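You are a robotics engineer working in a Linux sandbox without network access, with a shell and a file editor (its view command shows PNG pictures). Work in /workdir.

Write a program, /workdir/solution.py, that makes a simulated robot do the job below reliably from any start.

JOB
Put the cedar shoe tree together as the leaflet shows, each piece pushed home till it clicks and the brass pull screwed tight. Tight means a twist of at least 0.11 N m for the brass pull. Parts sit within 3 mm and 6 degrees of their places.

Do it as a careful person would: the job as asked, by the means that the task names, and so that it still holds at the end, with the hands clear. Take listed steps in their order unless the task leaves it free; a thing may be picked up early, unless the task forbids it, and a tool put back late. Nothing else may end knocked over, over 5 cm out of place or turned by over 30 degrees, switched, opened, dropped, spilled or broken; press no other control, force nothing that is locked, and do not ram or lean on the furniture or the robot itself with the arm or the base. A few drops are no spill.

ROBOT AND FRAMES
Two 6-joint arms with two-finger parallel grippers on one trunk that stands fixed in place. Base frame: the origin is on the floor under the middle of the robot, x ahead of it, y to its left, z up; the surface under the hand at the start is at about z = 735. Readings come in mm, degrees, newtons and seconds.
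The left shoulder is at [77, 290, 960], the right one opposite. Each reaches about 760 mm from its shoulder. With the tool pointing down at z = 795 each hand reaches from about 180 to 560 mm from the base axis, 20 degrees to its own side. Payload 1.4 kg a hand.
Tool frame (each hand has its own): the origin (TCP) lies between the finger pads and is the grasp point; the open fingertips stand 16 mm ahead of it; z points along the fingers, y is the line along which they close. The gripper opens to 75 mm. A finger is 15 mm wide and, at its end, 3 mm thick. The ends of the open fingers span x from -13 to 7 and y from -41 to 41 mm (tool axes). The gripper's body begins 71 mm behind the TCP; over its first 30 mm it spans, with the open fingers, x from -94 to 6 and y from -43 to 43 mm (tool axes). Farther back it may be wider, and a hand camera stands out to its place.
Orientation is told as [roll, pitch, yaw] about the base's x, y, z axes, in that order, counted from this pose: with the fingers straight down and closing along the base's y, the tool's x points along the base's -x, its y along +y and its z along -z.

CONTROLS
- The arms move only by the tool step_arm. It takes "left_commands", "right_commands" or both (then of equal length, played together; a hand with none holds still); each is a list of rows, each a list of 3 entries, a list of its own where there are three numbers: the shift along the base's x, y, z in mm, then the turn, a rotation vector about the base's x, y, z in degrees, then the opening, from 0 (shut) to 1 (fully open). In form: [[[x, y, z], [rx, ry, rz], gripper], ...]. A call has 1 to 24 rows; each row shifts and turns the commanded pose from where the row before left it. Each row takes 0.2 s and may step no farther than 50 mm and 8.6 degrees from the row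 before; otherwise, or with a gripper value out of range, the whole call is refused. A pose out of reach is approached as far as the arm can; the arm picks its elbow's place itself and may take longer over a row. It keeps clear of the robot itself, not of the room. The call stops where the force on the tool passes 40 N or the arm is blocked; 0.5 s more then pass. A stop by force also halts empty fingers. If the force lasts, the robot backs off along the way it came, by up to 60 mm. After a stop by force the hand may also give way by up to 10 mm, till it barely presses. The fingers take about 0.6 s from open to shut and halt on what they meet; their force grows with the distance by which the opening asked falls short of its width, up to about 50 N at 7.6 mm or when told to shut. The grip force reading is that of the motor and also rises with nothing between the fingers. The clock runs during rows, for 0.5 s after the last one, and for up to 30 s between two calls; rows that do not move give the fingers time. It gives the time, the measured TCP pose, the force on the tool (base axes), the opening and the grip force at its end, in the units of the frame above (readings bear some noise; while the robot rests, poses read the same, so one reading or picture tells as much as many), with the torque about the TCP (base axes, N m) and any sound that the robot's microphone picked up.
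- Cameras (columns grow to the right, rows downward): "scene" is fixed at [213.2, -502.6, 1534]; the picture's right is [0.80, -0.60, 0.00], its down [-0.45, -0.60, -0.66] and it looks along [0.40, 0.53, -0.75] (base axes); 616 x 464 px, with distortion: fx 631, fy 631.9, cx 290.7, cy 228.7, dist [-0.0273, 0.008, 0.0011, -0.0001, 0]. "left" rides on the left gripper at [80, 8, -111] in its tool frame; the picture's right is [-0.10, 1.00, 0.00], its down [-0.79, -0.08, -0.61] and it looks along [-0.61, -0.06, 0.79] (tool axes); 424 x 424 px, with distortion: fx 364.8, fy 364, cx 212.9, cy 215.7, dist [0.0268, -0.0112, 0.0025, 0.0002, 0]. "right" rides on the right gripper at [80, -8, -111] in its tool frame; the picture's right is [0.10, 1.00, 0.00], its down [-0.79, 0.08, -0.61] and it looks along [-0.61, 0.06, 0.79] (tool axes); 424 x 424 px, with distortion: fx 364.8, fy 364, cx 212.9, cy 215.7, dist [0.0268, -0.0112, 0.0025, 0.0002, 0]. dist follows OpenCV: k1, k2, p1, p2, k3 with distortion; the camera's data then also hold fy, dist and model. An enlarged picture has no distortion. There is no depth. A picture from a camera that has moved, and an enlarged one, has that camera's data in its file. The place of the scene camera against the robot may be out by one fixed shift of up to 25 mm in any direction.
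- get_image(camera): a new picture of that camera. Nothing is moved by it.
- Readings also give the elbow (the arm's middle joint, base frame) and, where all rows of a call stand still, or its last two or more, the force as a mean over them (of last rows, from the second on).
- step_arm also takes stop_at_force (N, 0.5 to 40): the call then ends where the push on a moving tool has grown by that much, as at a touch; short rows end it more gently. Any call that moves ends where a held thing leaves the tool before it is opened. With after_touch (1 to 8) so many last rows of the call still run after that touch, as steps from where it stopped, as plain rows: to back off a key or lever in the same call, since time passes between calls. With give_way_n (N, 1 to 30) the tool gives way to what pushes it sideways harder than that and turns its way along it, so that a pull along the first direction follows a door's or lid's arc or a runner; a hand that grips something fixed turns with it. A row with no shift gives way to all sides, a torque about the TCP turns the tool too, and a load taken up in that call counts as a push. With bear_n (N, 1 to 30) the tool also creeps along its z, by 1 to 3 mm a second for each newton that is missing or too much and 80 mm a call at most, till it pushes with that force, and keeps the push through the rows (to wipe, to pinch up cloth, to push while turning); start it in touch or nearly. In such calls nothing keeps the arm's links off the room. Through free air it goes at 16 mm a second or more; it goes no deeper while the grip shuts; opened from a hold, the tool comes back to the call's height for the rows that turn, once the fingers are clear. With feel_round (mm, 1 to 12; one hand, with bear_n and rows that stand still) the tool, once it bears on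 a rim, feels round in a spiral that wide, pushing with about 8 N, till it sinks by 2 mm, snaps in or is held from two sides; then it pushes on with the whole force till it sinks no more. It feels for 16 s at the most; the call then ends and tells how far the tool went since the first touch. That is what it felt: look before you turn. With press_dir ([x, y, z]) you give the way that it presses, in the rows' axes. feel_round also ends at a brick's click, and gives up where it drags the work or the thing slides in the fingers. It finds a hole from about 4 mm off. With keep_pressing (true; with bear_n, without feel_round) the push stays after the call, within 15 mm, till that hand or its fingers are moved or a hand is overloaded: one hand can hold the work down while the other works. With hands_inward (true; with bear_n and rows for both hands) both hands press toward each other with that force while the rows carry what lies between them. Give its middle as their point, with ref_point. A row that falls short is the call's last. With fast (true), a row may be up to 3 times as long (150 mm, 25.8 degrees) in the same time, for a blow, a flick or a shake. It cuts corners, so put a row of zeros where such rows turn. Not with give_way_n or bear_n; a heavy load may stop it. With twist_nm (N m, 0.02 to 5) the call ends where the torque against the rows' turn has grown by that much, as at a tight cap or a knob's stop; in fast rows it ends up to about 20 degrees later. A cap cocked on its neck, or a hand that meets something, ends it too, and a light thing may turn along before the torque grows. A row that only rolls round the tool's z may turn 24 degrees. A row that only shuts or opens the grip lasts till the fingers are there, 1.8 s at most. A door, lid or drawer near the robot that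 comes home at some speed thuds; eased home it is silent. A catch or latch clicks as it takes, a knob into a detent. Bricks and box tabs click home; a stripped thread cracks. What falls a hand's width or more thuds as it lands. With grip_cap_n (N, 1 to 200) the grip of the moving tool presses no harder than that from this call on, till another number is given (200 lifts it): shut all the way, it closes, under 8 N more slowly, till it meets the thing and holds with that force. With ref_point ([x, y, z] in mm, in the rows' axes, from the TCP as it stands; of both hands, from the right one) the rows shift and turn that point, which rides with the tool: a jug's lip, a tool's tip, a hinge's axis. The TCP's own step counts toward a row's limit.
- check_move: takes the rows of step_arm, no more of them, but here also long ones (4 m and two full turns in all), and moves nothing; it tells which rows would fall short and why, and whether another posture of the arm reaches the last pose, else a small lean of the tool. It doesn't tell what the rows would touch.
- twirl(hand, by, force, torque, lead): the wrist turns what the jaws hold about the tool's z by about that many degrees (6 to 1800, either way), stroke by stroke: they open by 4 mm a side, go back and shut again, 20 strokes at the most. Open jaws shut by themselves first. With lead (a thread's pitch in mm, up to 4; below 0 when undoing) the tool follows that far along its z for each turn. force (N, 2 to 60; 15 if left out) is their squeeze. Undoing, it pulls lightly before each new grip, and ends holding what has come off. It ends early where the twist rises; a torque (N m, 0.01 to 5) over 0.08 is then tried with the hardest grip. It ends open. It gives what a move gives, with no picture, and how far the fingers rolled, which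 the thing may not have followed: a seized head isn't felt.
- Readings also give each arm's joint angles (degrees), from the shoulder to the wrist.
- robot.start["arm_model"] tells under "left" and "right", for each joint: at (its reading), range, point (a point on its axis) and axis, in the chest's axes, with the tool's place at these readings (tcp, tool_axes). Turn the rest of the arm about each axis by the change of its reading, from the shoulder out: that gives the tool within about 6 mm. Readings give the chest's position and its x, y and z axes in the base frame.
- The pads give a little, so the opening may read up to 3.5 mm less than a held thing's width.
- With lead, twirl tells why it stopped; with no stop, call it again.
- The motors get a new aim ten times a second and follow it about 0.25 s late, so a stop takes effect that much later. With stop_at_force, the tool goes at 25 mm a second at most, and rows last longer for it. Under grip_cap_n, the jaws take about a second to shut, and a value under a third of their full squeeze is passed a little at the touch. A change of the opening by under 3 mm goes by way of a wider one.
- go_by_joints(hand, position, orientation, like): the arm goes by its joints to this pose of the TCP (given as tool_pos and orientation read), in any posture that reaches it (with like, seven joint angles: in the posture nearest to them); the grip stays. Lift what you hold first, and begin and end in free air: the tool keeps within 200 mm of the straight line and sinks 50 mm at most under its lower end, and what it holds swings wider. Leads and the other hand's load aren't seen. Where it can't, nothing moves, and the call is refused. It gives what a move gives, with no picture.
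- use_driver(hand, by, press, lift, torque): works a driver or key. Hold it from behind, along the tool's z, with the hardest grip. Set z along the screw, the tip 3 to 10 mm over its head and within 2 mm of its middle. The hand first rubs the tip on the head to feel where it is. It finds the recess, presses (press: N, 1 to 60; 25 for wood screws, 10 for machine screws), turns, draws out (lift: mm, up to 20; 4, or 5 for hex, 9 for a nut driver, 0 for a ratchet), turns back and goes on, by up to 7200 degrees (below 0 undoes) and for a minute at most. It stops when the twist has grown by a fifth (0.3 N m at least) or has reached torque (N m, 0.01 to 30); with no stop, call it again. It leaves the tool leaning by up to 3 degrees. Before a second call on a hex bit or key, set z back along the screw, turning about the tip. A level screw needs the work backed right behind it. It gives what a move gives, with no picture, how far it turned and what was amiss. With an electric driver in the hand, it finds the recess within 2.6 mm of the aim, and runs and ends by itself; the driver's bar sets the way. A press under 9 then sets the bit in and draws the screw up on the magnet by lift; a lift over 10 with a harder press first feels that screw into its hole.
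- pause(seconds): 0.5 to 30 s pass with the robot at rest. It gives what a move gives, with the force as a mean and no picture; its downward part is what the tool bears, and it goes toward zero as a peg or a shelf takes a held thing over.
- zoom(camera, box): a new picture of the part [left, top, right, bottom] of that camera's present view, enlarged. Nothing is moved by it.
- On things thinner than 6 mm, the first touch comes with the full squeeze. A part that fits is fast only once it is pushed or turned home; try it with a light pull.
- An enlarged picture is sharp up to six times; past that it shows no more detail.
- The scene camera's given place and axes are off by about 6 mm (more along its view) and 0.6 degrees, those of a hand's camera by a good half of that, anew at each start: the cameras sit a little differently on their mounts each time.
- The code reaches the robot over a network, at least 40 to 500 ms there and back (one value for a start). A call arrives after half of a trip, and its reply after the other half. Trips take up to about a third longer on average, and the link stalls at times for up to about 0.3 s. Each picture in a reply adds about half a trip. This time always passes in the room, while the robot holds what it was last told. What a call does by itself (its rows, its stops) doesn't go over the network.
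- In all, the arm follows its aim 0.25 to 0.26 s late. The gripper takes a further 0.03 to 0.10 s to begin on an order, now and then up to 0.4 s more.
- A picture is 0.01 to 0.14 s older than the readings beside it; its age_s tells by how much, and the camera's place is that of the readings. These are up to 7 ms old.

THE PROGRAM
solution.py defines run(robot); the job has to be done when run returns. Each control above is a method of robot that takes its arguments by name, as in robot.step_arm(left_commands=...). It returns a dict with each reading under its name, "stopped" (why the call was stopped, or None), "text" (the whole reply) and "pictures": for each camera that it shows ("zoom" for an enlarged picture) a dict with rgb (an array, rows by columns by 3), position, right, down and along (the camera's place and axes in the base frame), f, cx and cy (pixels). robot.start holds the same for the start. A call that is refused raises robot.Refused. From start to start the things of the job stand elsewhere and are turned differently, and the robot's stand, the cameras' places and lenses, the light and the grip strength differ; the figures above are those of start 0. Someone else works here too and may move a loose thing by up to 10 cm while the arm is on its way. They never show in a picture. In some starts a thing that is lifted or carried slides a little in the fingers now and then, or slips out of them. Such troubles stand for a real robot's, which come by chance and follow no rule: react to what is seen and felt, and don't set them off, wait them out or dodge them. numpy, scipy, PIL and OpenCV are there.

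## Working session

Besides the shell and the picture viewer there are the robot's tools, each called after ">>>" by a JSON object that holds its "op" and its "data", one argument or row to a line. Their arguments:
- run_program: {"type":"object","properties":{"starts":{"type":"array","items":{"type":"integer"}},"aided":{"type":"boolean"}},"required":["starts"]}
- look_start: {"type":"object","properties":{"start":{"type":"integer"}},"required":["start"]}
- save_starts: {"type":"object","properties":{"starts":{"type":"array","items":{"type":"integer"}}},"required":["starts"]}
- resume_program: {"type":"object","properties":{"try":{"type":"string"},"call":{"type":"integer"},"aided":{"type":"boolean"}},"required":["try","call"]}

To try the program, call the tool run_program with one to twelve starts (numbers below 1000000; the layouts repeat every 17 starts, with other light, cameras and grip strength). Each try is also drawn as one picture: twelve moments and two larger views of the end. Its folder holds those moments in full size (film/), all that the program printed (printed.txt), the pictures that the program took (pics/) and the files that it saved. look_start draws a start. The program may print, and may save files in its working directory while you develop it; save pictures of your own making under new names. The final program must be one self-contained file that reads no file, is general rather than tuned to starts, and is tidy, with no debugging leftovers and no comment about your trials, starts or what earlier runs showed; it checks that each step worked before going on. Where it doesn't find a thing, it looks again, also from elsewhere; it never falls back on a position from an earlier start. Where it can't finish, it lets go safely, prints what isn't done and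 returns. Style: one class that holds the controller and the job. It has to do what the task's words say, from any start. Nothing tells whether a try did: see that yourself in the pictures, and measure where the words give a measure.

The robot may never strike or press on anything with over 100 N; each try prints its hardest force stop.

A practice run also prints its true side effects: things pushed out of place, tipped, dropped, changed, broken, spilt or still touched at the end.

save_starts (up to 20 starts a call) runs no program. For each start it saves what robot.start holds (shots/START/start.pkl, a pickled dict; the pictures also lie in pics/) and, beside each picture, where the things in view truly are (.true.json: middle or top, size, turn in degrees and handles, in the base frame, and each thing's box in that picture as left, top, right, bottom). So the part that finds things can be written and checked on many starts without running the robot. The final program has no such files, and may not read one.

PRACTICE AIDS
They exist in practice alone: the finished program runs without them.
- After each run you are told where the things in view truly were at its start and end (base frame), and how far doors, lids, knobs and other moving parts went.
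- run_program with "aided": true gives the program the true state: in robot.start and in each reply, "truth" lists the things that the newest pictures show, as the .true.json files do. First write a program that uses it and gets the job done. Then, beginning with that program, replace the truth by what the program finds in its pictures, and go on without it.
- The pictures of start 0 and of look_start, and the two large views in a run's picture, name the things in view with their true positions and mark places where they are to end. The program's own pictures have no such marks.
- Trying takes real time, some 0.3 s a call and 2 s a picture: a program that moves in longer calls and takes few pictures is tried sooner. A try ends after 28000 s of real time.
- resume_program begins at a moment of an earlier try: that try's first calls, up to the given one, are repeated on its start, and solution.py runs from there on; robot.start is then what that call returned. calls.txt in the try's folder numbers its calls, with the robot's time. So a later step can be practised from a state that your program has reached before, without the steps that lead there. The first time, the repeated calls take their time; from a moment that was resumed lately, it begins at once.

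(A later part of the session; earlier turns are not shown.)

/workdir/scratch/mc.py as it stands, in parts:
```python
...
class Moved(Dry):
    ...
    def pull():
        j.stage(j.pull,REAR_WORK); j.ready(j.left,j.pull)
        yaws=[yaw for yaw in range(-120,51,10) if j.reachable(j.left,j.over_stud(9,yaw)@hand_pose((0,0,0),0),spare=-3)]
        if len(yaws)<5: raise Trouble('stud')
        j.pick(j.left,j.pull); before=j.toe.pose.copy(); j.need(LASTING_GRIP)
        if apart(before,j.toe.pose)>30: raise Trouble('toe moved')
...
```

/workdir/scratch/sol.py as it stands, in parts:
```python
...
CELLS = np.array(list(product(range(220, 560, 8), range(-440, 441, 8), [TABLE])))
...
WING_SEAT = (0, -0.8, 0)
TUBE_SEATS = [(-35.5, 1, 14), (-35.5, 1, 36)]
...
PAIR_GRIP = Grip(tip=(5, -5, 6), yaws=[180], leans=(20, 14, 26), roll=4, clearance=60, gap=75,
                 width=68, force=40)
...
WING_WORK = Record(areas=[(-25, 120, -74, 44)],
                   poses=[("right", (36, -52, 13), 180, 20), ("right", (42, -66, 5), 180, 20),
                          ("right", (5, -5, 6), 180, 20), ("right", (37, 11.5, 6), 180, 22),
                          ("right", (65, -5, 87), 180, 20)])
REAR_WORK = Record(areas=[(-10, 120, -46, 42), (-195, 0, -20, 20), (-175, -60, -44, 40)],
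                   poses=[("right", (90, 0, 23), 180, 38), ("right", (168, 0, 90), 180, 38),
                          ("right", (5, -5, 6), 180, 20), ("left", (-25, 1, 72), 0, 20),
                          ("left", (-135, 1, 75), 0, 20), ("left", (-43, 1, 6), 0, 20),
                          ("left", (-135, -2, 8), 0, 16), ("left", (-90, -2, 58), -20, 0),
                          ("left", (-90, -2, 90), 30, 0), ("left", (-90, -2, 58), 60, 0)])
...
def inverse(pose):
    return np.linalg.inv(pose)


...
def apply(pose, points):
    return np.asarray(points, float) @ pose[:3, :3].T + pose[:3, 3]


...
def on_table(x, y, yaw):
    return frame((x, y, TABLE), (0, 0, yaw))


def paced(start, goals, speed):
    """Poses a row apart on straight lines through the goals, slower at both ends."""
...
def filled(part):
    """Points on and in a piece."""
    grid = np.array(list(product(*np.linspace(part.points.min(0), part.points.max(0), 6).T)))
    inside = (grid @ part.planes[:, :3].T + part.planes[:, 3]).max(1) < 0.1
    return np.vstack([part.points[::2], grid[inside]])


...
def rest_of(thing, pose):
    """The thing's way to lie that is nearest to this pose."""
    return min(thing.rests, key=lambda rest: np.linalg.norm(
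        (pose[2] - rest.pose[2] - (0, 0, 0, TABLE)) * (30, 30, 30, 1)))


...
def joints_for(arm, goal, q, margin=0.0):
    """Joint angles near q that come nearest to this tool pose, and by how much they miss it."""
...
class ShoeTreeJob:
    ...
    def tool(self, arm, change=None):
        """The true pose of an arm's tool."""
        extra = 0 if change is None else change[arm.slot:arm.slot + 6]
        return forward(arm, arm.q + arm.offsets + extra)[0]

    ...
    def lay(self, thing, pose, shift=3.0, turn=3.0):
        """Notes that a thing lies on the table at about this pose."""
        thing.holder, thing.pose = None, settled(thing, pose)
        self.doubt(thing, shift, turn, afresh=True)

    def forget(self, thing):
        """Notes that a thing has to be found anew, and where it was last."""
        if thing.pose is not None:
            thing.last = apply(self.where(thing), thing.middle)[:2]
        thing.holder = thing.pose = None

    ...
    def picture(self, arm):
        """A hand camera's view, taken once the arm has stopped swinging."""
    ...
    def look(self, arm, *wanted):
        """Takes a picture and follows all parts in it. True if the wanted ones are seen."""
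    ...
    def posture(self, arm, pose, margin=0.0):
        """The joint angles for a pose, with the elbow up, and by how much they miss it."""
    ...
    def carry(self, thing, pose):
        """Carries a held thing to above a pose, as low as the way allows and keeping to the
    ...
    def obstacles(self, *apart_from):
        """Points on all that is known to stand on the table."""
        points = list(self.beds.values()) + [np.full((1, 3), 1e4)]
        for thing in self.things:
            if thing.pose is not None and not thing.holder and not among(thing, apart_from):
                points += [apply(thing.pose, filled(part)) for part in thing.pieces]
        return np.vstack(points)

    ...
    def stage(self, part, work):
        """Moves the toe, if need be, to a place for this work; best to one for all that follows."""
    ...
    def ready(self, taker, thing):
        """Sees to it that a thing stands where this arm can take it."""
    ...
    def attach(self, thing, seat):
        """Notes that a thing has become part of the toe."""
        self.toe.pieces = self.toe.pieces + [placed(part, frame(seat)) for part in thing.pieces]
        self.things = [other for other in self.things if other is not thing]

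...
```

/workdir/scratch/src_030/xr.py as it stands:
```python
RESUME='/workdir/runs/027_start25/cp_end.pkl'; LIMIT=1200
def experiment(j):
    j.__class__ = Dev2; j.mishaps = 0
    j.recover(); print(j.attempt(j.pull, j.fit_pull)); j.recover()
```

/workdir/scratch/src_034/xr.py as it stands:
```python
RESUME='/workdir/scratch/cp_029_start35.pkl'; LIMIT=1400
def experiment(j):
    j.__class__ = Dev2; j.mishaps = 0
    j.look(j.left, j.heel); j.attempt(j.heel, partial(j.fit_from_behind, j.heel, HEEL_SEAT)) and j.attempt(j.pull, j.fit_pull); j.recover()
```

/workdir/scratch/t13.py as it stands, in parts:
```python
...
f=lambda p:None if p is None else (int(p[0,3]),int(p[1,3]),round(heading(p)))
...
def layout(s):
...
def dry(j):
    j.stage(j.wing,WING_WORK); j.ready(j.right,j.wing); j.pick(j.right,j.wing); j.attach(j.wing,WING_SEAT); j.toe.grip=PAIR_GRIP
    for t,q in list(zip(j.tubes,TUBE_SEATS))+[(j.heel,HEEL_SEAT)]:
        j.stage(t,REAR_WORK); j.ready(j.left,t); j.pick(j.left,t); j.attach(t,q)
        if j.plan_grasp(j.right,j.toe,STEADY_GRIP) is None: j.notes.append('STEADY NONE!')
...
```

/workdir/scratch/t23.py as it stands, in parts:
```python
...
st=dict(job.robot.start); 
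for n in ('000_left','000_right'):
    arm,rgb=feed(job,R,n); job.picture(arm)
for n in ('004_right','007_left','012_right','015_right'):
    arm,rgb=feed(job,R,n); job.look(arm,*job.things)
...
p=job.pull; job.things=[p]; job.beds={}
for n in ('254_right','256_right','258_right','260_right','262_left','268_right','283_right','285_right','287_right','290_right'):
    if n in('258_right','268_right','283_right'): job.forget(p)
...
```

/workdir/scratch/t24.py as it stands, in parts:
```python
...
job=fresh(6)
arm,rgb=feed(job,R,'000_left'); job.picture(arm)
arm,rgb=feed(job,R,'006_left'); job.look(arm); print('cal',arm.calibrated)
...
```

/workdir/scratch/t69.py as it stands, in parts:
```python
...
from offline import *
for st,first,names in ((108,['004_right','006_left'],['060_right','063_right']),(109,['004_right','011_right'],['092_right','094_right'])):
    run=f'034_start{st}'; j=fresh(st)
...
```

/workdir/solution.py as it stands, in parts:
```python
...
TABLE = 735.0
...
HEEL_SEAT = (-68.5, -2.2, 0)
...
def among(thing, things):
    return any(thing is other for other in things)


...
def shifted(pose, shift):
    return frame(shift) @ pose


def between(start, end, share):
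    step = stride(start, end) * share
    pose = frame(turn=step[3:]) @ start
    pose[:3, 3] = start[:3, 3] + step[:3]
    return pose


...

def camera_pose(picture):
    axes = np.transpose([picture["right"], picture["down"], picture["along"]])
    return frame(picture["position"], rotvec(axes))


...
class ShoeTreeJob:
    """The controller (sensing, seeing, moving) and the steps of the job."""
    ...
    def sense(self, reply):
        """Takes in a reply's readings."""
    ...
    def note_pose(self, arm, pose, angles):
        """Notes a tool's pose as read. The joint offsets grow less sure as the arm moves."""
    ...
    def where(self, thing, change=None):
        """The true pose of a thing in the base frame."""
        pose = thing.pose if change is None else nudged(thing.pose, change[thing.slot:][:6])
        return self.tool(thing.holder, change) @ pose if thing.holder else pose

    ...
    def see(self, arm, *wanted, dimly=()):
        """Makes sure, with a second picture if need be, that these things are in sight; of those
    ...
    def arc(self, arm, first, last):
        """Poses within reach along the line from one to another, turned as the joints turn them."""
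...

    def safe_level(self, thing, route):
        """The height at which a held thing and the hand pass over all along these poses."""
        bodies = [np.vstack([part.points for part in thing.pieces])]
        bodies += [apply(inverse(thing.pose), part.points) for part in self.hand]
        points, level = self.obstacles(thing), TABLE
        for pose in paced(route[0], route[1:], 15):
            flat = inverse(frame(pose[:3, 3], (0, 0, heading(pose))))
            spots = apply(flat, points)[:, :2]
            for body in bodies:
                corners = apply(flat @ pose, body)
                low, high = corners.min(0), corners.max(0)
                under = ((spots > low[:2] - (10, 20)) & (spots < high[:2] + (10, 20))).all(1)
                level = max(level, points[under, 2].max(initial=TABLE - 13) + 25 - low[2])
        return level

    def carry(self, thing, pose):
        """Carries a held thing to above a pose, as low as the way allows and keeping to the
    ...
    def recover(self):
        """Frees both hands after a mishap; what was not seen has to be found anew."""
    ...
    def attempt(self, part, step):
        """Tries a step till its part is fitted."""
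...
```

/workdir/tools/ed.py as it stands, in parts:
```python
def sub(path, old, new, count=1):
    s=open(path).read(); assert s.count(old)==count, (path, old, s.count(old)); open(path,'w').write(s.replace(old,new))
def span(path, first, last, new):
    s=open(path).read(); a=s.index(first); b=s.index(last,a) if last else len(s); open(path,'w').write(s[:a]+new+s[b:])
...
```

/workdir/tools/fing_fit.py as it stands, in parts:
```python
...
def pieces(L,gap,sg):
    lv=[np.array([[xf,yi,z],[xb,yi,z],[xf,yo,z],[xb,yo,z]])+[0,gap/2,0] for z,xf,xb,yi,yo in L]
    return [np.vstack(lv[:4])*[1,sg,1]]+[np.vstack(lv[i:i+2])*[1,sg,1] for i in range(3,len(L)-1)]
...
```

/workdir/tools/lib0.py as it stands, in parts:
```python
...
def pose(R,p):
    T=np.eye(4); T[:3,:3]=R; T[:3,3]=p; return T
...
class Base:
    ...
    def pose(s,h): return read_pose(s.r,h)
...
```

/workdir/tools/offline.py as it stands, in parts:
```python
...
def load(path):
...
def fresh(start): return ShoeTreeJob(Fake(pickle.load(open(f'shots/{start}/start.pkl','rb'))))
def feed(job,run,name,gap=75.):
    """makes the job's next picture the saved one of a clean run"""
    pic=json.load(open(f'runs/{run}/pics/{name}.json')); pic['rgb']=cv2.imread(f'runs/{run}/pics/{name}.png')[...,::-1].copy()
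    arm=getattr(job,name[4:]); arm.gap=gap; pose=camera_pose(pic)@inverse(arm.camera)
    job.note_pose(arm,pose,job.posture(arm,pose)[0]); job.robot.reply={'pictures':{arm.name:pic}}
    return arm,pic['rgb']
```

```bash
cd /workdir && cat > scratch/t26.py <<'EOF'
"""toppled part at random places: how often is the planned carry impossible?"""
__import__('sys').path.insert(0,'tools'); __import__('sys').path.insert(0,'scratch')
from t13 import *
from multiprocessing import Pool
def one(seed):
    rng=np.random.default_rng(seed); near=seed<0 or seed%4==0
    s=2 if near else seed%17
    j=layout(s); which=rng.choice(['pull','pull','heel']) if not near else 'pull'
    if which=='pull': dry(j); thing=j.pull
    else:
        j.stage(j.wing,WING_WORK); j.attach(j.wing,WING_SEAT); j.toe.grip=PAIR_GRIP
        for t,q in zip(j.tubes,TUBE_SEATS): j.stage(t,REAR_WORK); j.attach(t,q)
        thing=j.heel
    j.notes=[]
    for a in j.arms: a.offsets=rng.normal(0,[1,1.5,1.5,2,2,2])
    tree=KDTree(np.vstack([j.obstacles(thing),CELLS[j.surveyed]])[:,:2])
    while True:
        x,y,yaw=rng.uniform(280,600),rng.uniform(-420,250),rng.uniform(-180,180)
        if near: x,y,yaw=420+rng.normal(0,4),-357+rng.normal(0,4),-77+rng.normal(0,6); j.toe.pose=on_table(325+rng.normal(0,3),-87+rng.normal(0,3),-83)
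        rest=thing.rests[rng.choice([2,2,3,1] if which=='pull' else [1,2,3])] if not near else thing.rests[2]
        thing.pose=on_table(x,y,yaw+180*near)@rest.pose
        if near or tree.query(apply(thing.pose,filled(thing.pieces[0]))[:,:2])[0].min()>25: break
    t0=time.time(); where=f'{which} tilt{rest.tilt} ({x:.0f},{y:.0f},{yaw:.0f})'
    try: j.ready(j.left,thing); ok=True
    except Trouble as e: ok=False; j.notes.append('!'+str(e))
    bad=any(n.startswith('MISS') and float(n[4:])>25 for n in j.notes)
    return ok,bad,f'{"FAIL" if not ok else "BAD " if bad else "ok  "} {seed} L{s} {where} '+' '.join(j.notes)+f' {time.time()-t0:.0f}s'
if __name__=='__main__':
    a,n=map(int,sys.argv[1:3])
    with Pool() as p: R=p.map(one,range(a,a+n),1)
    for ok,bad,t in R: print(t)
    print('ok',sum(r[0] and not r[1] for r in R),'bad',sum(r[1] for r in R),'fail',sum(not r[0] for r in R),'of',len(R))
EOF
nproc; time timeout 500 python scratch/t26.py 0 120 > scratch/o26.txt 2>&1; grep -v '^ok' scratch/o26.txt | cut -c1-220; grep MISS scratch/o26.txt | grep '^ok' | cut -c1-220; tail -1 scratch/o26.txt; grep 'L2 ' scratch/o26.txt | head -8
```

```text
2
FAIL 5 L5 heel tilt94 (592,181,124) !the heel block cannot be stood up within reach 8s
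FAIL 10 L10 heel tilt94 (521,134,156) !the heel block cannot be stood up within reach 0s
FAIL 15 L15 heel tilt94 (581,-408,140) !the heel block cannot be stood up within reach 0s
FAIL 18 L1 heel tilt94 (564,215,-171) !the heel block cannot be stood up within reach 0s
FAIL 29 L12 heel tilt94 (549,-138,-170) !the heel block cannot be stood up within reach 0s
FAIL 35 L1 pull tilt74 (280,-391,-170) !the brass pull cannot be stood up within reach 0s
BAD  51 L0 pull tilt180 (520,-150,177) r:brass (408,-200,-83) l:brass MISS43 (400,160,67) 1s
BAD  71 L3 heel tilt90 (492,190,-105) r:heel MISS49 (464,-40,-45) 1s
FAIL 73 L5 heel tilt94 (317,-300,98) !the heel block cannot be stood up within reach 0s
BAD  74 L6 pull tilt180 (286,-318,145) l:brass MISS94 (272,180,-105) l:brass (416,20,-45) 4s
BAD  77 L9 pull tilt180 (395,163,172) r:brass MISS34 (400,-120,102) r:brass (288,-140,162) 14s
BAD  79 L11 pull tilt180 (560,141,-81) r:brass MISS32 (400,-260,69) r:brass (400,100,-21) 2s
FAIL 85 L0 heel tilt90 (593,223,-105) !the heel block cannot be stood up within reach 0s
FAIL 86 L1 heel tilt94 (558,84,-105) !the heel block cannot be stood up within reach 21s
BAD  99 L14 heel tilt94 (405,-239,-54) r:heel (400,-280,-24) l:heel MISS60 (376,160,-25) 2s
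ok   62 L11 pull tilt74 (476,-403,-140) r:brass MISS12 (400,100,-20) 1s
ok 105 bad 6 fail 9 of 120
ok   0 L2 pull tilt74 (417,-359,-79) r:brass (304,140,131) 2s
ok   2 L2 heel tilt90 (590,38,-39) l:heel (312,160,-99) r:heel (400,40,-39) 6s
ok   4 L2 pull tilt74 (429,-365,-70) r:brass (400,20,110) 0s
ok   8 L2 pull tilt74 (422,-357,-68) r:brass (400,20,112) 0s
ok   12 L2 pull tilt74 (427,-353,-71) r:brass (400,20,109) 0s
ok   16 L2 pull tilt74 (422,-356,-78) r:brass (304,140,132) 3s
ok   19 L2 pull tilt74 (476,58,43) r:brass (400,-240,-77) r:brass (424,40,-17) 5s
ok   20 L2 pull tilt74 (417,-355,-77) r:brass (400,20,103) 0s
real	4m3.622s
user	7m36.344s
sys	0m0.322s
```

```bash
cd /workdir && cat > scratch/t25.py <<'EOF'
__import__('sys').path.insert(0,'tools'); __import__('sys').path.insert(0,'scratch')
from t13 import *
R='062_start172'
job=fresh(2)
for n in ('000_left','000_right'):
    arm,rgb=feed(job,R,n); job.picture(arm)
for n in ('004_right','007_left','011_right','014_right'):
    arm,rgb=feed(job,R,n); job.look(arm,*job.things)
print([(t.name,f(t.pose)) for t in job.things],job.right.offsets,job.left.offsets,len(job.beds))
p=job.pull; job.things=[p]
for n in ('285_right','304_right','327_right'):
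  job.forget(p); arm,rgb=feed(job,R,n); print(job.look(arm,p), p.pose[2].round(2), rest_of(p,p.pose).tilt)
  j=layout(2); dry(j); j.toe.pose=on_table(325,-87,-83); j.pull.pose=p.pose.copy(); j.notes=[]
  j.surveyed,j.bare,j.beds=job.surveyed,job.bare,job.beds; j.right.offsets=job.right.offsets; j.left.offsets=job.left.offsets
  def put_down(thing,pose):
    G,arm=j.G; start=thing.pose@G.turn; thing.holder,thing.pose=arm,inverse(G.square); arm.q=j.posture(arm,start@G.square)[0]
    print('to',f(pose), j.posture(arm,pose@G.square)[0])
    def move(arm,*goals,**k):
        q=arm.q; out=[]
        for pp in paced(j.tool(arm),goals,30): q,m=joints_for(arm,pp,q); out.append((pp[:3,3].round(),q.round(),round(m,1)))
        if max(o[2] for o in out)>3:
            for o in out[::2]: print(*o)
    j.move=move; j.see=lambda *a:None; j.carry(thing,pose); j.lay(thing,pose)
  j.put_down=put_down; t0=time.time()
  j.ready(j.left,j.pull); print(j.notes,time.time()-t0)
EOF
timeout 300 python scratch/t25.py 2>&1 | tail -90
```

```text
[('toe block', (530, -187, -90)), ('side wing', (484, -220, -119)), ('heel block', (510, 16, -96)), ('first tube', (453, -68, -80)), ('second tube', (492, -61, -80)), ('brass pull', (434, -457, 0))] [-0.5  0.2 -0.2  2.2 -1.2  1.4] [-0.5 -1.1  1.1  2.5  1.6 -1.9] 2
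True [ -0.9  -0.1   0.3 742. ] 74
to (304, 140, 134) [ 51.5  59.9  69.4  43.8  48.5 -79.7]
[ 412. -374.  767.] [-31.  49. 100.  46.  61.  76.] 0.0
[ 412. -374.  810.] [-31.  43.  99.  52.  61.  76.] 0.0
[ 404. -373.  836.] [-31.  37. 101.  56.  62.  80.] 0.0
[ 386. -372.  837.] [-31.  32. 107.  55.  66.  89.] 0.0
[ 368. -370.  838.] [-32.  28. 111.  56.  68.  98.] 0.0
[ 351. -369.  840.] [-32.  24. 115.  57.  71. 107.] 0.0
[ 333. -368.  841.] [-31.  21. 119.  58.  74. 116.] 0.0
[ 316. -366.  842.] [-34.  20. 121.  61.  75. 118.] 18.8
[ 298. -365.  843.] [-39.  18. 123.  64.  77. 118.] 43.4
[ 299. -306.  844.] [-37.  16. 129.  64.  72. 118.] 91.6
[ 300. -247.  844.] [-35.  16. 133.  64.  67. 118.] 140.1
[ 301. -188.  844.] [-31.  19. 136.  65.  61. 118.] 188.7
[ 303. -129.  845.] [-19.  35. 127.  74.  50. 118.] 235.2
[304. -70. 845.] [ 14.  61. 125.  88.   2. 118.] 256.5
[305. -11. 845.] [ 17.  64. 123.  88.   2. 118.] 268.0
[306.  48. 845.] [ 20.  66. 122.  88.   2. 118.] 291.9
[307. 107. 846.] [ 23.  68. 120.  88.   2. 118.] 326.1
[308. 130. 846.] [ 24.  69. 119.  88.   2. 118.] 341.9
['r:brass'] 3.964024305343628
True [ -0.9  -0.1   0.3 742. ] 74
to (304, 140, 133) [ 51.5  59.2  70.9  41.9  48.6 -78. ]
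[ 414. -374.  768.] [-31.  48. 101.  44.  61.  77.] 0.0
[ 414. -374.  810.] [-31.  42. 100.  51.  61.  77.] 0.0
[ 405. -374.  836.] [-31.  36. 102.  55.  63.  82.] 0.0
[ 387. -372.  837.] [-31.  32. 107.  54.  66.  91.] 0.0
[ 369. -371.  839.] [-31.  27. 112.  55.  69.  99.] 0.0
[ 351. -369.  840.] [-31.  24. 116.  56.  71. 108.] 0.0
[ 334. -368.  841.] [-31.  20. 119.  58.  74. 117.] 0.0
[ 316. -367.  842.] [-35.  19. 121.  61.  75. 118.] 22.4
[ 298. -365.  843.] [-40.  18. 123.  64.  77. 118.] 46.6
[ 299. -306.  844.] [-38.  16. 129.  64.  72. 118.] 94.5
[ 300. -247.  844.] [-36.  16. 134.  64.  67. 118.] 142.7
[ 301. -188.  844.] [-33.  19. 137.  65.  61. 118.] 191.0
[ 303. -129.  845.] [-20.  35. 127.  73.  50. 118.] 237.4
[304. -71. 845.] [ 13.  61. 125.  88.   2. 118.] 256.4
[305. -12. 845.] [ 17.  64. 124.  88.   2. 118.] 268.0
[306.  47. 845.] [ 20.  66. 122.  88.   2. 118.] 292.1
[307. 106. 846.] [ 22.  68. 120.  88.   2. 118.] 326.4
[308. 130. 846.] [ 23.  69. 119.  88.   2. 118.] 342.3
['r:brass'] 4.1178460121154785
True [ -1.   -0.    0.1 747.5] 90
to (304, 140, 140) [ 52.   63.9  61.   53.5  48.  -87.6]
[ 413. -372.  768.] [-29.  47. 100.  44.  65.  71.] 0.0
[ 413. -372.  809.] [-29.  41.  99.  50.  65.  71.] 0.0
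[ 404. -371.  834.] [-29.  36. 101.  54.  66.  75.] 0.0
[ 386. -370.  835.] [-29.  31. 107.  54.  69.  84.] 0.0
[ 368. -368.  836.] [-29.  27. 112.  54.  73.  93.] 0.0
[ 349. -367.  838.] [-29.  23. 116.  55.  75. 102.] 0.0
[ 331. -365.  839.] [-29.  20. 119.  57.  78. 111.] 0.0
[ 313. -364.  840.] [-30.  18. 121.  60.  80. 118.] 7.4
[ 295. -362.  842.] [-35.  16. 123.  63.  81. 118.] 32.6
[ 296. -303.  842.] [-32.  15. 128.  63.  77. 118.] 82.6
[ 297. -244.  843.] [-30.  15. 132.  64.  71. 118.] 132.8
[ 298. -185.  844.] [-26.  19. 133.  65.  65. 118.] 182.9
[ 299. -126.  844.] [-17.  32. 125.  73.  55. 118.] 230.9
[300. -67. 845.] [  5.  57. 113.  88.  26. 118.] 264.0
[301.  -8. 845.] [ 20.  64. 122.  88.   2. 118.] 273.5
[302.  51. 846.] [ 23.  66. 120.  88.   2. 118.] 294.5
[303. 110. 846.] [ 25.  68. 117.  88.   2. 118.] 326.2
[304. 134. 847.] [ 26.  69. 116.  88.   2. 118.] 341.3
['r:brass'] 4.173238754272461
```

```bash
cd /workdir && cat > scratch/e63.py <<'EOF'
import sys; sys.path.insert(0,'tools')
from ed import *
span(J,'''    def safe_level(self, thing, route):''','''        bodies = [np.vstack''','''    def raised(self, thing, route):
        """The tool's poses that take a held thing along these poses, high enough to clear all."""
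''')
sub(J,'''        points, level = self.obstacles(thing), TABLE
''','''        points, level = self.obstacles(thing), max(route[0][2, 3], route[-1][2, 3] + 10)
''')
span(J,'''        return level

    def carry''','''    def put_down''','''        return [shifted(stop, (0, 0, level - stop[2, 3])) @ inverse(thing.pose) for stop in route]

    def carry(self, thing, pose):
        """Carries a held thing to above a pose, as low as the way allows and keeping to the
        robot's side of the table; then sees whether it has slid in the fingers."""
        arm, start = thing.holder, self.where(thing)
        corner = between(start, pose, 0.5)
        if pose[0, 3] < start[0, 3]:
            corner[:2, 3] = pose[0, 3], start[1, 3]
        route = self.raised(thing, [start, corner, pose])
        if not passable(arm, route):
            route = self.arc(arm, route[0], route[-1])
            route = self.raised(thing, [stop @ thing.pose for stop in route])
        self.move(arm, *route, speed=18 if among(thing, self.tubes) else 30)
        self.see(arm, thing)

''')
sub(P,'''def camera_pose(picture):''','''def passable(arm, route):
    """Whether the arm can follow these poses without being held up by a joint's limit."""
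    q = arm.q
    for pose in paced(route[0], route[1:], 30):
        q, miss = joints_for(arm, pose, q)
        if miss > 20:
            return False
    return True


def camera_pose(picture):''')
EOF
python scratch/e63.py && tools/build.sh && awk 'length>100' solution.py; grep -n safe_level solution.py; timeout 200 python scratch/t25.py 2>&1 | tail -30
cat > scratch/t27.py <<'EOF'
__import__('sys').path.insert(0,'scratch')
from t26 import *
if __name__=='__main__':
    with Pool() as p:
        for r in p.map(one,[51,71,74,77,79,99,62,0,16],1): print(r[2])
EOF
timeout 300 python scratch/t27.py; cat src/xr.py; cat tools/build.sh; sed -n 60,103p src/dev.py
```

```text
[('toe block', (530, -187, -90)), ('side wing', (484, -220, -119)), ('heel block', (510, 16, -96)), ('first tube', (453, -68, -80)), ('second tube', (492, -61, -80)), ('brass pull', (434, -457, 0))] [-0.5  0.2 -0.2  2.2 -1.2  1.4] [-0.5 -1.1  1.1  2.5  1.6 -1.9] 2
True [ -0.9  -0.1   0.3 742. ] 74
to (304, 140, 134) [ 51.5  59.9  69.4  43.8  48.5 -79.7]
['r:brass'] 4.172407865524292
True [ -0.9  -0.1   0.3 742. ] 74
to (304, 140, 133) [ 51.5  59.2  70.9  41.9  48.6 -78. ]
['r:brass'] 4.27778697013855
True [ -1.   -0.    0.1 747.5] 90
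to (304, 140, 140) [ 52.   63.9  61.   53.5  48.  -87.6]
['r:brass'] 4.6683266162872314
ok   51 L0 pull tilt180 (520,-150,177) r:brass (408,-200,-83) l:brass (400,160,67) 2s
ok   71 L3 heel tilt90 (492,190,-105) r:heel (464,-40,-45) 1s
ok   74 L6 pull tilt180 (286,-318,145) l:brass (272,180,-105) l:brass (416,20,-45) 5s
ok   77 L9 pull tilt180 (395,163,172) r:brass (400,-120,102) r:brass (288,-140,162) 15s
ok   79 L11 pull tilt180 (560,141,-81) r:brass (400,-260,69) r:brass (400,100,-21) 2s
ok   99 L14 heel tilt94 (405,-239,-54) r:heel (400,-280,-24) l:heel (376,160,-25) 2s
ok   62 L11 pull tilt74 (476,-403,-140) r:brass MISS12 (400,100,-20) 1s
ok   0 L2 pull tilt74 (417,-359,-79) r:brass (304,140,131) 3s
ok   16 L2 pull tilt74 (422,-356,-78) r:brass (304,140,132) 3s
LIMIT = 1300
class DropProxy(Proxy):
    drop = None
    def step_arm(s, **kw):
        real = Proxy.__getattr__(s, 'step_arm')
        if not s.drop or s.drop[0] + '_commands' not in kw: return real(**kw)
        name, share, gap = s.drop; s.drop = None; key = name + '_commands'; rows = kw[key]
        k = int(np.clip(share * len(rows), 1, min(len(rows) - 2, 21)))
        first = rows[:k] + [[r[0], r[1], min(1.0, (gap + 9) / 75)] for r in rows[k:k + 2]]
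        real(**{key: first})
        out = real(**{key: [[[0, 0, 0], [0, 0, 0], 0.0]]}); out['stopped'] = 'the held thing left the tool'
        print(f'[{s.n}] DROPPED at row {k} of {len(rows)}', out[name + '_tool_pos'], out[name + '_finger_gap'])
        return out
class Dev3(Dev2):
    def carry(s, thing, pose):
        if s.plan.get(thing.name) and s.fresh_pick:
            s.robot.drop = thing.holder.name, s.plan[thing.name].pop(0), thing.holder.gap; s.say('WILL DROP', thing.name)
        s.fresh_pick = False
        return super().carry(thing, pose)
    def pick(s, *a):
        s.fresh_pick = True; return super().pick(*a)
    def attempt(s, part, step):
        if part is s.heel: raise ValueError('dev end: tubes in')
        return super().attempt(part, step)
    def recover(s):
        s.say('RECOVER'); s.mishaps = getattr(s, 'mishaps', 0) + 1; s.robot.drop = None
        if (s.robot.last['t'] > LIMIT or s.mishaps > 12): raise ValueError('dev limit')
        return ShoeTreeJob.recover(s)
def boot(robot, path=None): return Dev3(DropProxy(robot))
def experiment(j):
    rng = np.random.default_rng(int(abs(sum(j.robot.start['left_joint angles'])) * 100) + 1)
    j.plan = {n: [rng.uniform(.1, .5), rng.uniform(.65, .95)] for n in ('first tube', 'second tube')}
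    print(j.plan); j.run()
LIMIT = 650
#!/bin/sh
# usage: build.sh [dev files...]  -> solution.py
cd /workdir
cat src/00_head.py src/shapes.txt src/02_helpers.py src/03_core.py src/04_move.py src/05_job.py src/06_steps.py "$@" > ${OUT:-solution.py}
    def versus(s, thing):
        if thing is None: return ''
        for k, (n, dy, c) in TRUE.items():
            if getattr(s, n) is thing and k in s.robot.truth:
                t = s.robot.truth[k]; W = s.where(thing)
                return f"vs truth {apply(W, c) - t['centre']} "
        return ''
    def glide(s, arm, *goals, **k):
        super().glide(arm, *goals, **k)
        s.say(f'move {arm.name} to {goals[-1][:3, 3]} miss {stride(goals[-1], s.tool(arm))}')
    def commands(s, arm, poses, loads=None):
        q, worst = arm.q + arm.offsets, 0
        for p in poses:
            q, m = joints_for(arm, p, q); worst = max(worst, m)
        if worst > 2: s.say('IKMISS', round(worst, 1), q)
        return super().commands(arm, poses, loads)
    def set_gap(s, arm, gap, **k):
        super().set_gap(arm, gap, **k); s.say(f'gap {arm.name} {gap} -> {arm.gap} force {s.robot.last[arm.name + "_grip_force"]}')
    def scene(s, spot=None, half=70):
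        p = s.robot.get_image(camera='scene')['pictures']['scene'] if not hasattr(s, 'scenecam') else s.scenecam
        s.scenecam = {k: v for k, v in p.items() if k != 'rgb'}
        if spot is not None:
            d = np.subtract(spot, p['position']); z = d @ p['along']; u = p['cx'] + p['f'] * (d @ p['right']) / z; v = p['cy'] + p['f'] * (d @ p['down']) / z
            u = int(np.clip(u, half, 616 - half)); v = int(np.clip(v, half * .75 + 1, 463 - half * .75))
            im = s.robot.zoom(camera='scene', box=[u - half, int(v - half * .75), u + half, int(v + half * .75)])['pictures']['zoom']['rgb']
            cv2.imwrite(f'o{s.robot.n:03d}.jpg', im[..., ::-1])
def boot(robot, path=None):
    if path is None: return Dev(Proxy(robot))
    n, d = pickle.load(open(path, 'rb')); job = Dev.__new__(Dev); job.__dict__.update(d); job.robot = Proxy(robot, n)
    return job
def run(robot):
    job = boot(robot, globals().get('RESUME'))
    real = sys.stdout; sys.stdout = open('log.txt', 'w')
    try: experiment(job)
    except Exception: traceback.print_exc(file=sys.stdout)
    job.flush(); pickle.dump(job.robot.log, open('log.pkl', 'wb')); job.point('end')
    sys.stdout.close(); sys.stdout = real; lines = open('log.txt').read().split('\n')
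    print('\n'.join(l[:110] for l in lines if l.startswith(('Trouble', 'Not fitted', 'The shoe')) or 'Error' in l or 'CHECKPOINT end' in l)[-700:])
def refresh(job):
    new = ShoeTreeJob(Proxy(type('R', (), dict(start=pickle.load(open('/workdir/shots/2/start.pkl', 'rb')), Refused=None))))
    for t in job.things:
        n = [o for o in new.things if o.name == t.name][0]
        for k, v in n.__dict__.items():
            if k not in ('pose', 'holder'): setattr(t, k, v)
```

```bash
cd /workdir && cp solution.py scratch/sol_063.py && sed -n 232,262p runs/062_start172/calls.txt && cat runs/062_start172/pics/285_right.json | head -c 700
```

```text
232 431.1 s step_arm
233 433.8 s step_arm
234 435.2 s step_arm
235 436.6 s step_arm
236 438.4 s step_arm
237 438.7 s get_image
238 441.5 s step_arm
239 442.7 s step_arm
240 444.9 s step_arm
241 447.0 s step_arm
242 449.8 s step_arm
243 452.0 s step_arm
244 452.3 s get_image
245 463.4 s step_arm
246 463.7 s get_image
247 466.2 s step_arm
248 466.5 s get_image
249 468.2 s step_arm
250 470.2 s step_arm
251 471.6 s step_arm
252 473.7 s step_arm
253 474.0 s get_image
254 475.4 s step_arm
255 475.7 s get_image
256 477.1 s step_arm
257 478.5 s step_arm
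258 480.7 s step_arm
259 482.8 s step_arm
260 488.1 s step_arm
261 490.3 s step_arm
262 490.6 s get_image
{"position": [247.1, -348.1, 1068.3], "right": [0.094, 0.9947, -0.0404], "down": [0.7321, -0.0415, 0.6799], "along": [0.6747, -0.0934, -0.7322], "f": 364.8, "cx": 212.9, "cy": 215.7, "fy": 364.0, "dist": [0.0268, -0.0112, 0.0025, 0.0002, 0], "model": "radial", "age_s": 0.033}
```

>>> {"op": "save_starts", "data": {
  "starts": [172]
}}

```text
shots/172: start.pkl, pics/000_scene.true.json, pics/000_right.true.json, pics/000_left.true.json
```

```bash
cd /workdir && cat > src/x14.py <<'EOF'


# ======== test wrapper (not part of the final program)
import pickle, json
def run(robot):
    class Stub:
        start = pickle.load(open('/workdir/shots/172/start.pkl', 'rb'))
        def get_image(s, camera): return s.reply
    stub = Stub(); job = ShoeTreeJob(stub)
    for name in ('000_left', '000_right', '004_right', '007_left', '011_right', '014_right'):
        pic = json.load(open(f'/workdir/runs/062_start172/pics/{name}.json'))
        pic['rgb'] = cv2.imread(f'/workdir/runs/062_start172/pics/{name}.png')[..., ::-1].copy()
        arm = getattr(job, name[4:]); pose = camera_pose(pic) @ inverse(arm.camera)
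        job.note_pose(arm, pose, job.posture(arm, pose)[0]); stub.reply = {'pictures': {arm.name: pic}}
        job.picture(arm) if name[:3] == '000' else job.look(arm, *job.things)
    job.robot = robot; job.sense(robot.start)
    for arm in job.arms: arm.command, arm.opening = arm.read, 1.0
    job.lay(job.toe, on_table(325, -87, -83), 5.0, 3.0); job.attach(job.wing, WING_SEAT); job.toe.grip = PAIR_GRIP
    for t, q in zip(job.tubes, TUBE_SEATS): job.attach(t, q)
    job.attach(job.heel, HEEL_SEAT); job.toe.holes = []
    job.forget(job.pull); job.pull.last = np.array([430., -400.])
    arc = job.arc
    def noisy(arm, a, b):
        if job.pull.holder: print('arc carry', a[:3, 3].round(), b[:3, 3].round())
        return arc(arm, a, b)
    job.arc = noisy
    print('fitted', job.attempt(job.pull, job.fit_pull)); job.recover()
EOF
tools/build.sh src/x14.py && tail -3 solution.py
```

```text
        return arc(arm, a, b)
    job.arc = noisy
    print('fitted', job.attempt(job.pull, job.fit_pull)); job.recover()
```

>>> {"op": "resume_program", "data": {
  "try": "062_start172",
  "call": 242,
  "aided": false
}}

```text
start 172: the program ran to its end; ended at 992 s after 267 calls; force stops 0; side effects: none; picture: runs/064_start172/film.png
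truly, at the start (base frame, mm): cedar toe block middle [549.0, -249.0, 761.0], turned -168.0 degrees; cedar side wing middle [442.0, -255.0, 759.0], turned -78.0 degrees; brass tube middle [459.0, -73.0, 753.0], turned -170.0 degrees; brass tube middle [498.0, -65.0, 753.0], turned -170.0 degrees; cedar heel block middle [518.0, 44.0, 760.0], turned 18.0 degrees; brass pull middle [443.0, -459.0, 749.0], turned -68.0 degrees; pivot pin middle [430.0, 128.0, 759.0], turned 180.0 degrees; last pin middle [430.0, 180.0, 773.0], turned 180.0 degrees; pin block middle [430.0, 180.0, 749.0], turned -90.0 degrees; pivot pin middle [430.0, 232.0, 759.0], turned 180.0 degrees; tube rest middle [479.0, -69.0, 744.0], turned -80.0 degrees; height ring middle [505.0, 235.0, 741.0], turned 180.0 degrees; tie bar middle [567.0, 175.0, 740.0], turned -88.0 degrees; shoe tree leaflet middle [690.0, -186.0, 868.0], turned -91.0 degrees
truly, at the end (base frame, mm): cedar toe block middle [349.0, -139.0, 761.0], turned 164.0 degrees; cedar side wing middle [308.0, -131.0, 759.0], turned -73.0 degrees; brass tube middle [341.0, -44.0, 749.0], turned -1.0 degrees; brass tube middle [341.0, -44.0, 771.0], turned 178.0 degrees; cedar heel block middle [338.0, 21.0, 760.0], turned 4.0 degrees; brass pull middle [339.0, 13.0, 800.0], turned -87.0 degrees; last pin middle [430.0, 180.0, 773.0], turned 180.0 degrees; pin block middle [430.0, 180.0, 749.0], turned -90.0 degrees; height ring middle [505.0, 235.0, 741.0], turned 180.0 degrees; pivot pin middle [430.0, 128.0, 759.0], turned 180.0 degrees; knurled nut middle [505.0, 175.0, 744.0], turned 180.0 degrees; tie bar middle [567.0, 175.0, 740.0], turned -88.0 degrees; tube rest middle [480.0, -71.0, 744.0], turned -80.0 degrees
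arc carry [ 416. -374.  835.] [308. 136. 846.]
arc carry [ 284. -388.  941.] [ 330. -242.  842.]
arc carry [ 329. -239.  843.] [ 327. -195.  835.]
fitted True
```

```bash
cd /workdir && tools/build.sh && cmp solution.py scratch/sol_063.py && echo clean && grep -c -i -E 'pickle|/workdir|open\(' solution.py; (timeout 200 python scratch/t13.py > scratch/o5.txt 2>&1; diff <(sed 's/ [^ ]*$//' scratch/o3.txt) <(sed 's/ [^ ]*$//' scratch/o5.txt) | head; wc -l scratch/o5.txt)
```

```text
clean
0
17 scratch/o5.txt
```

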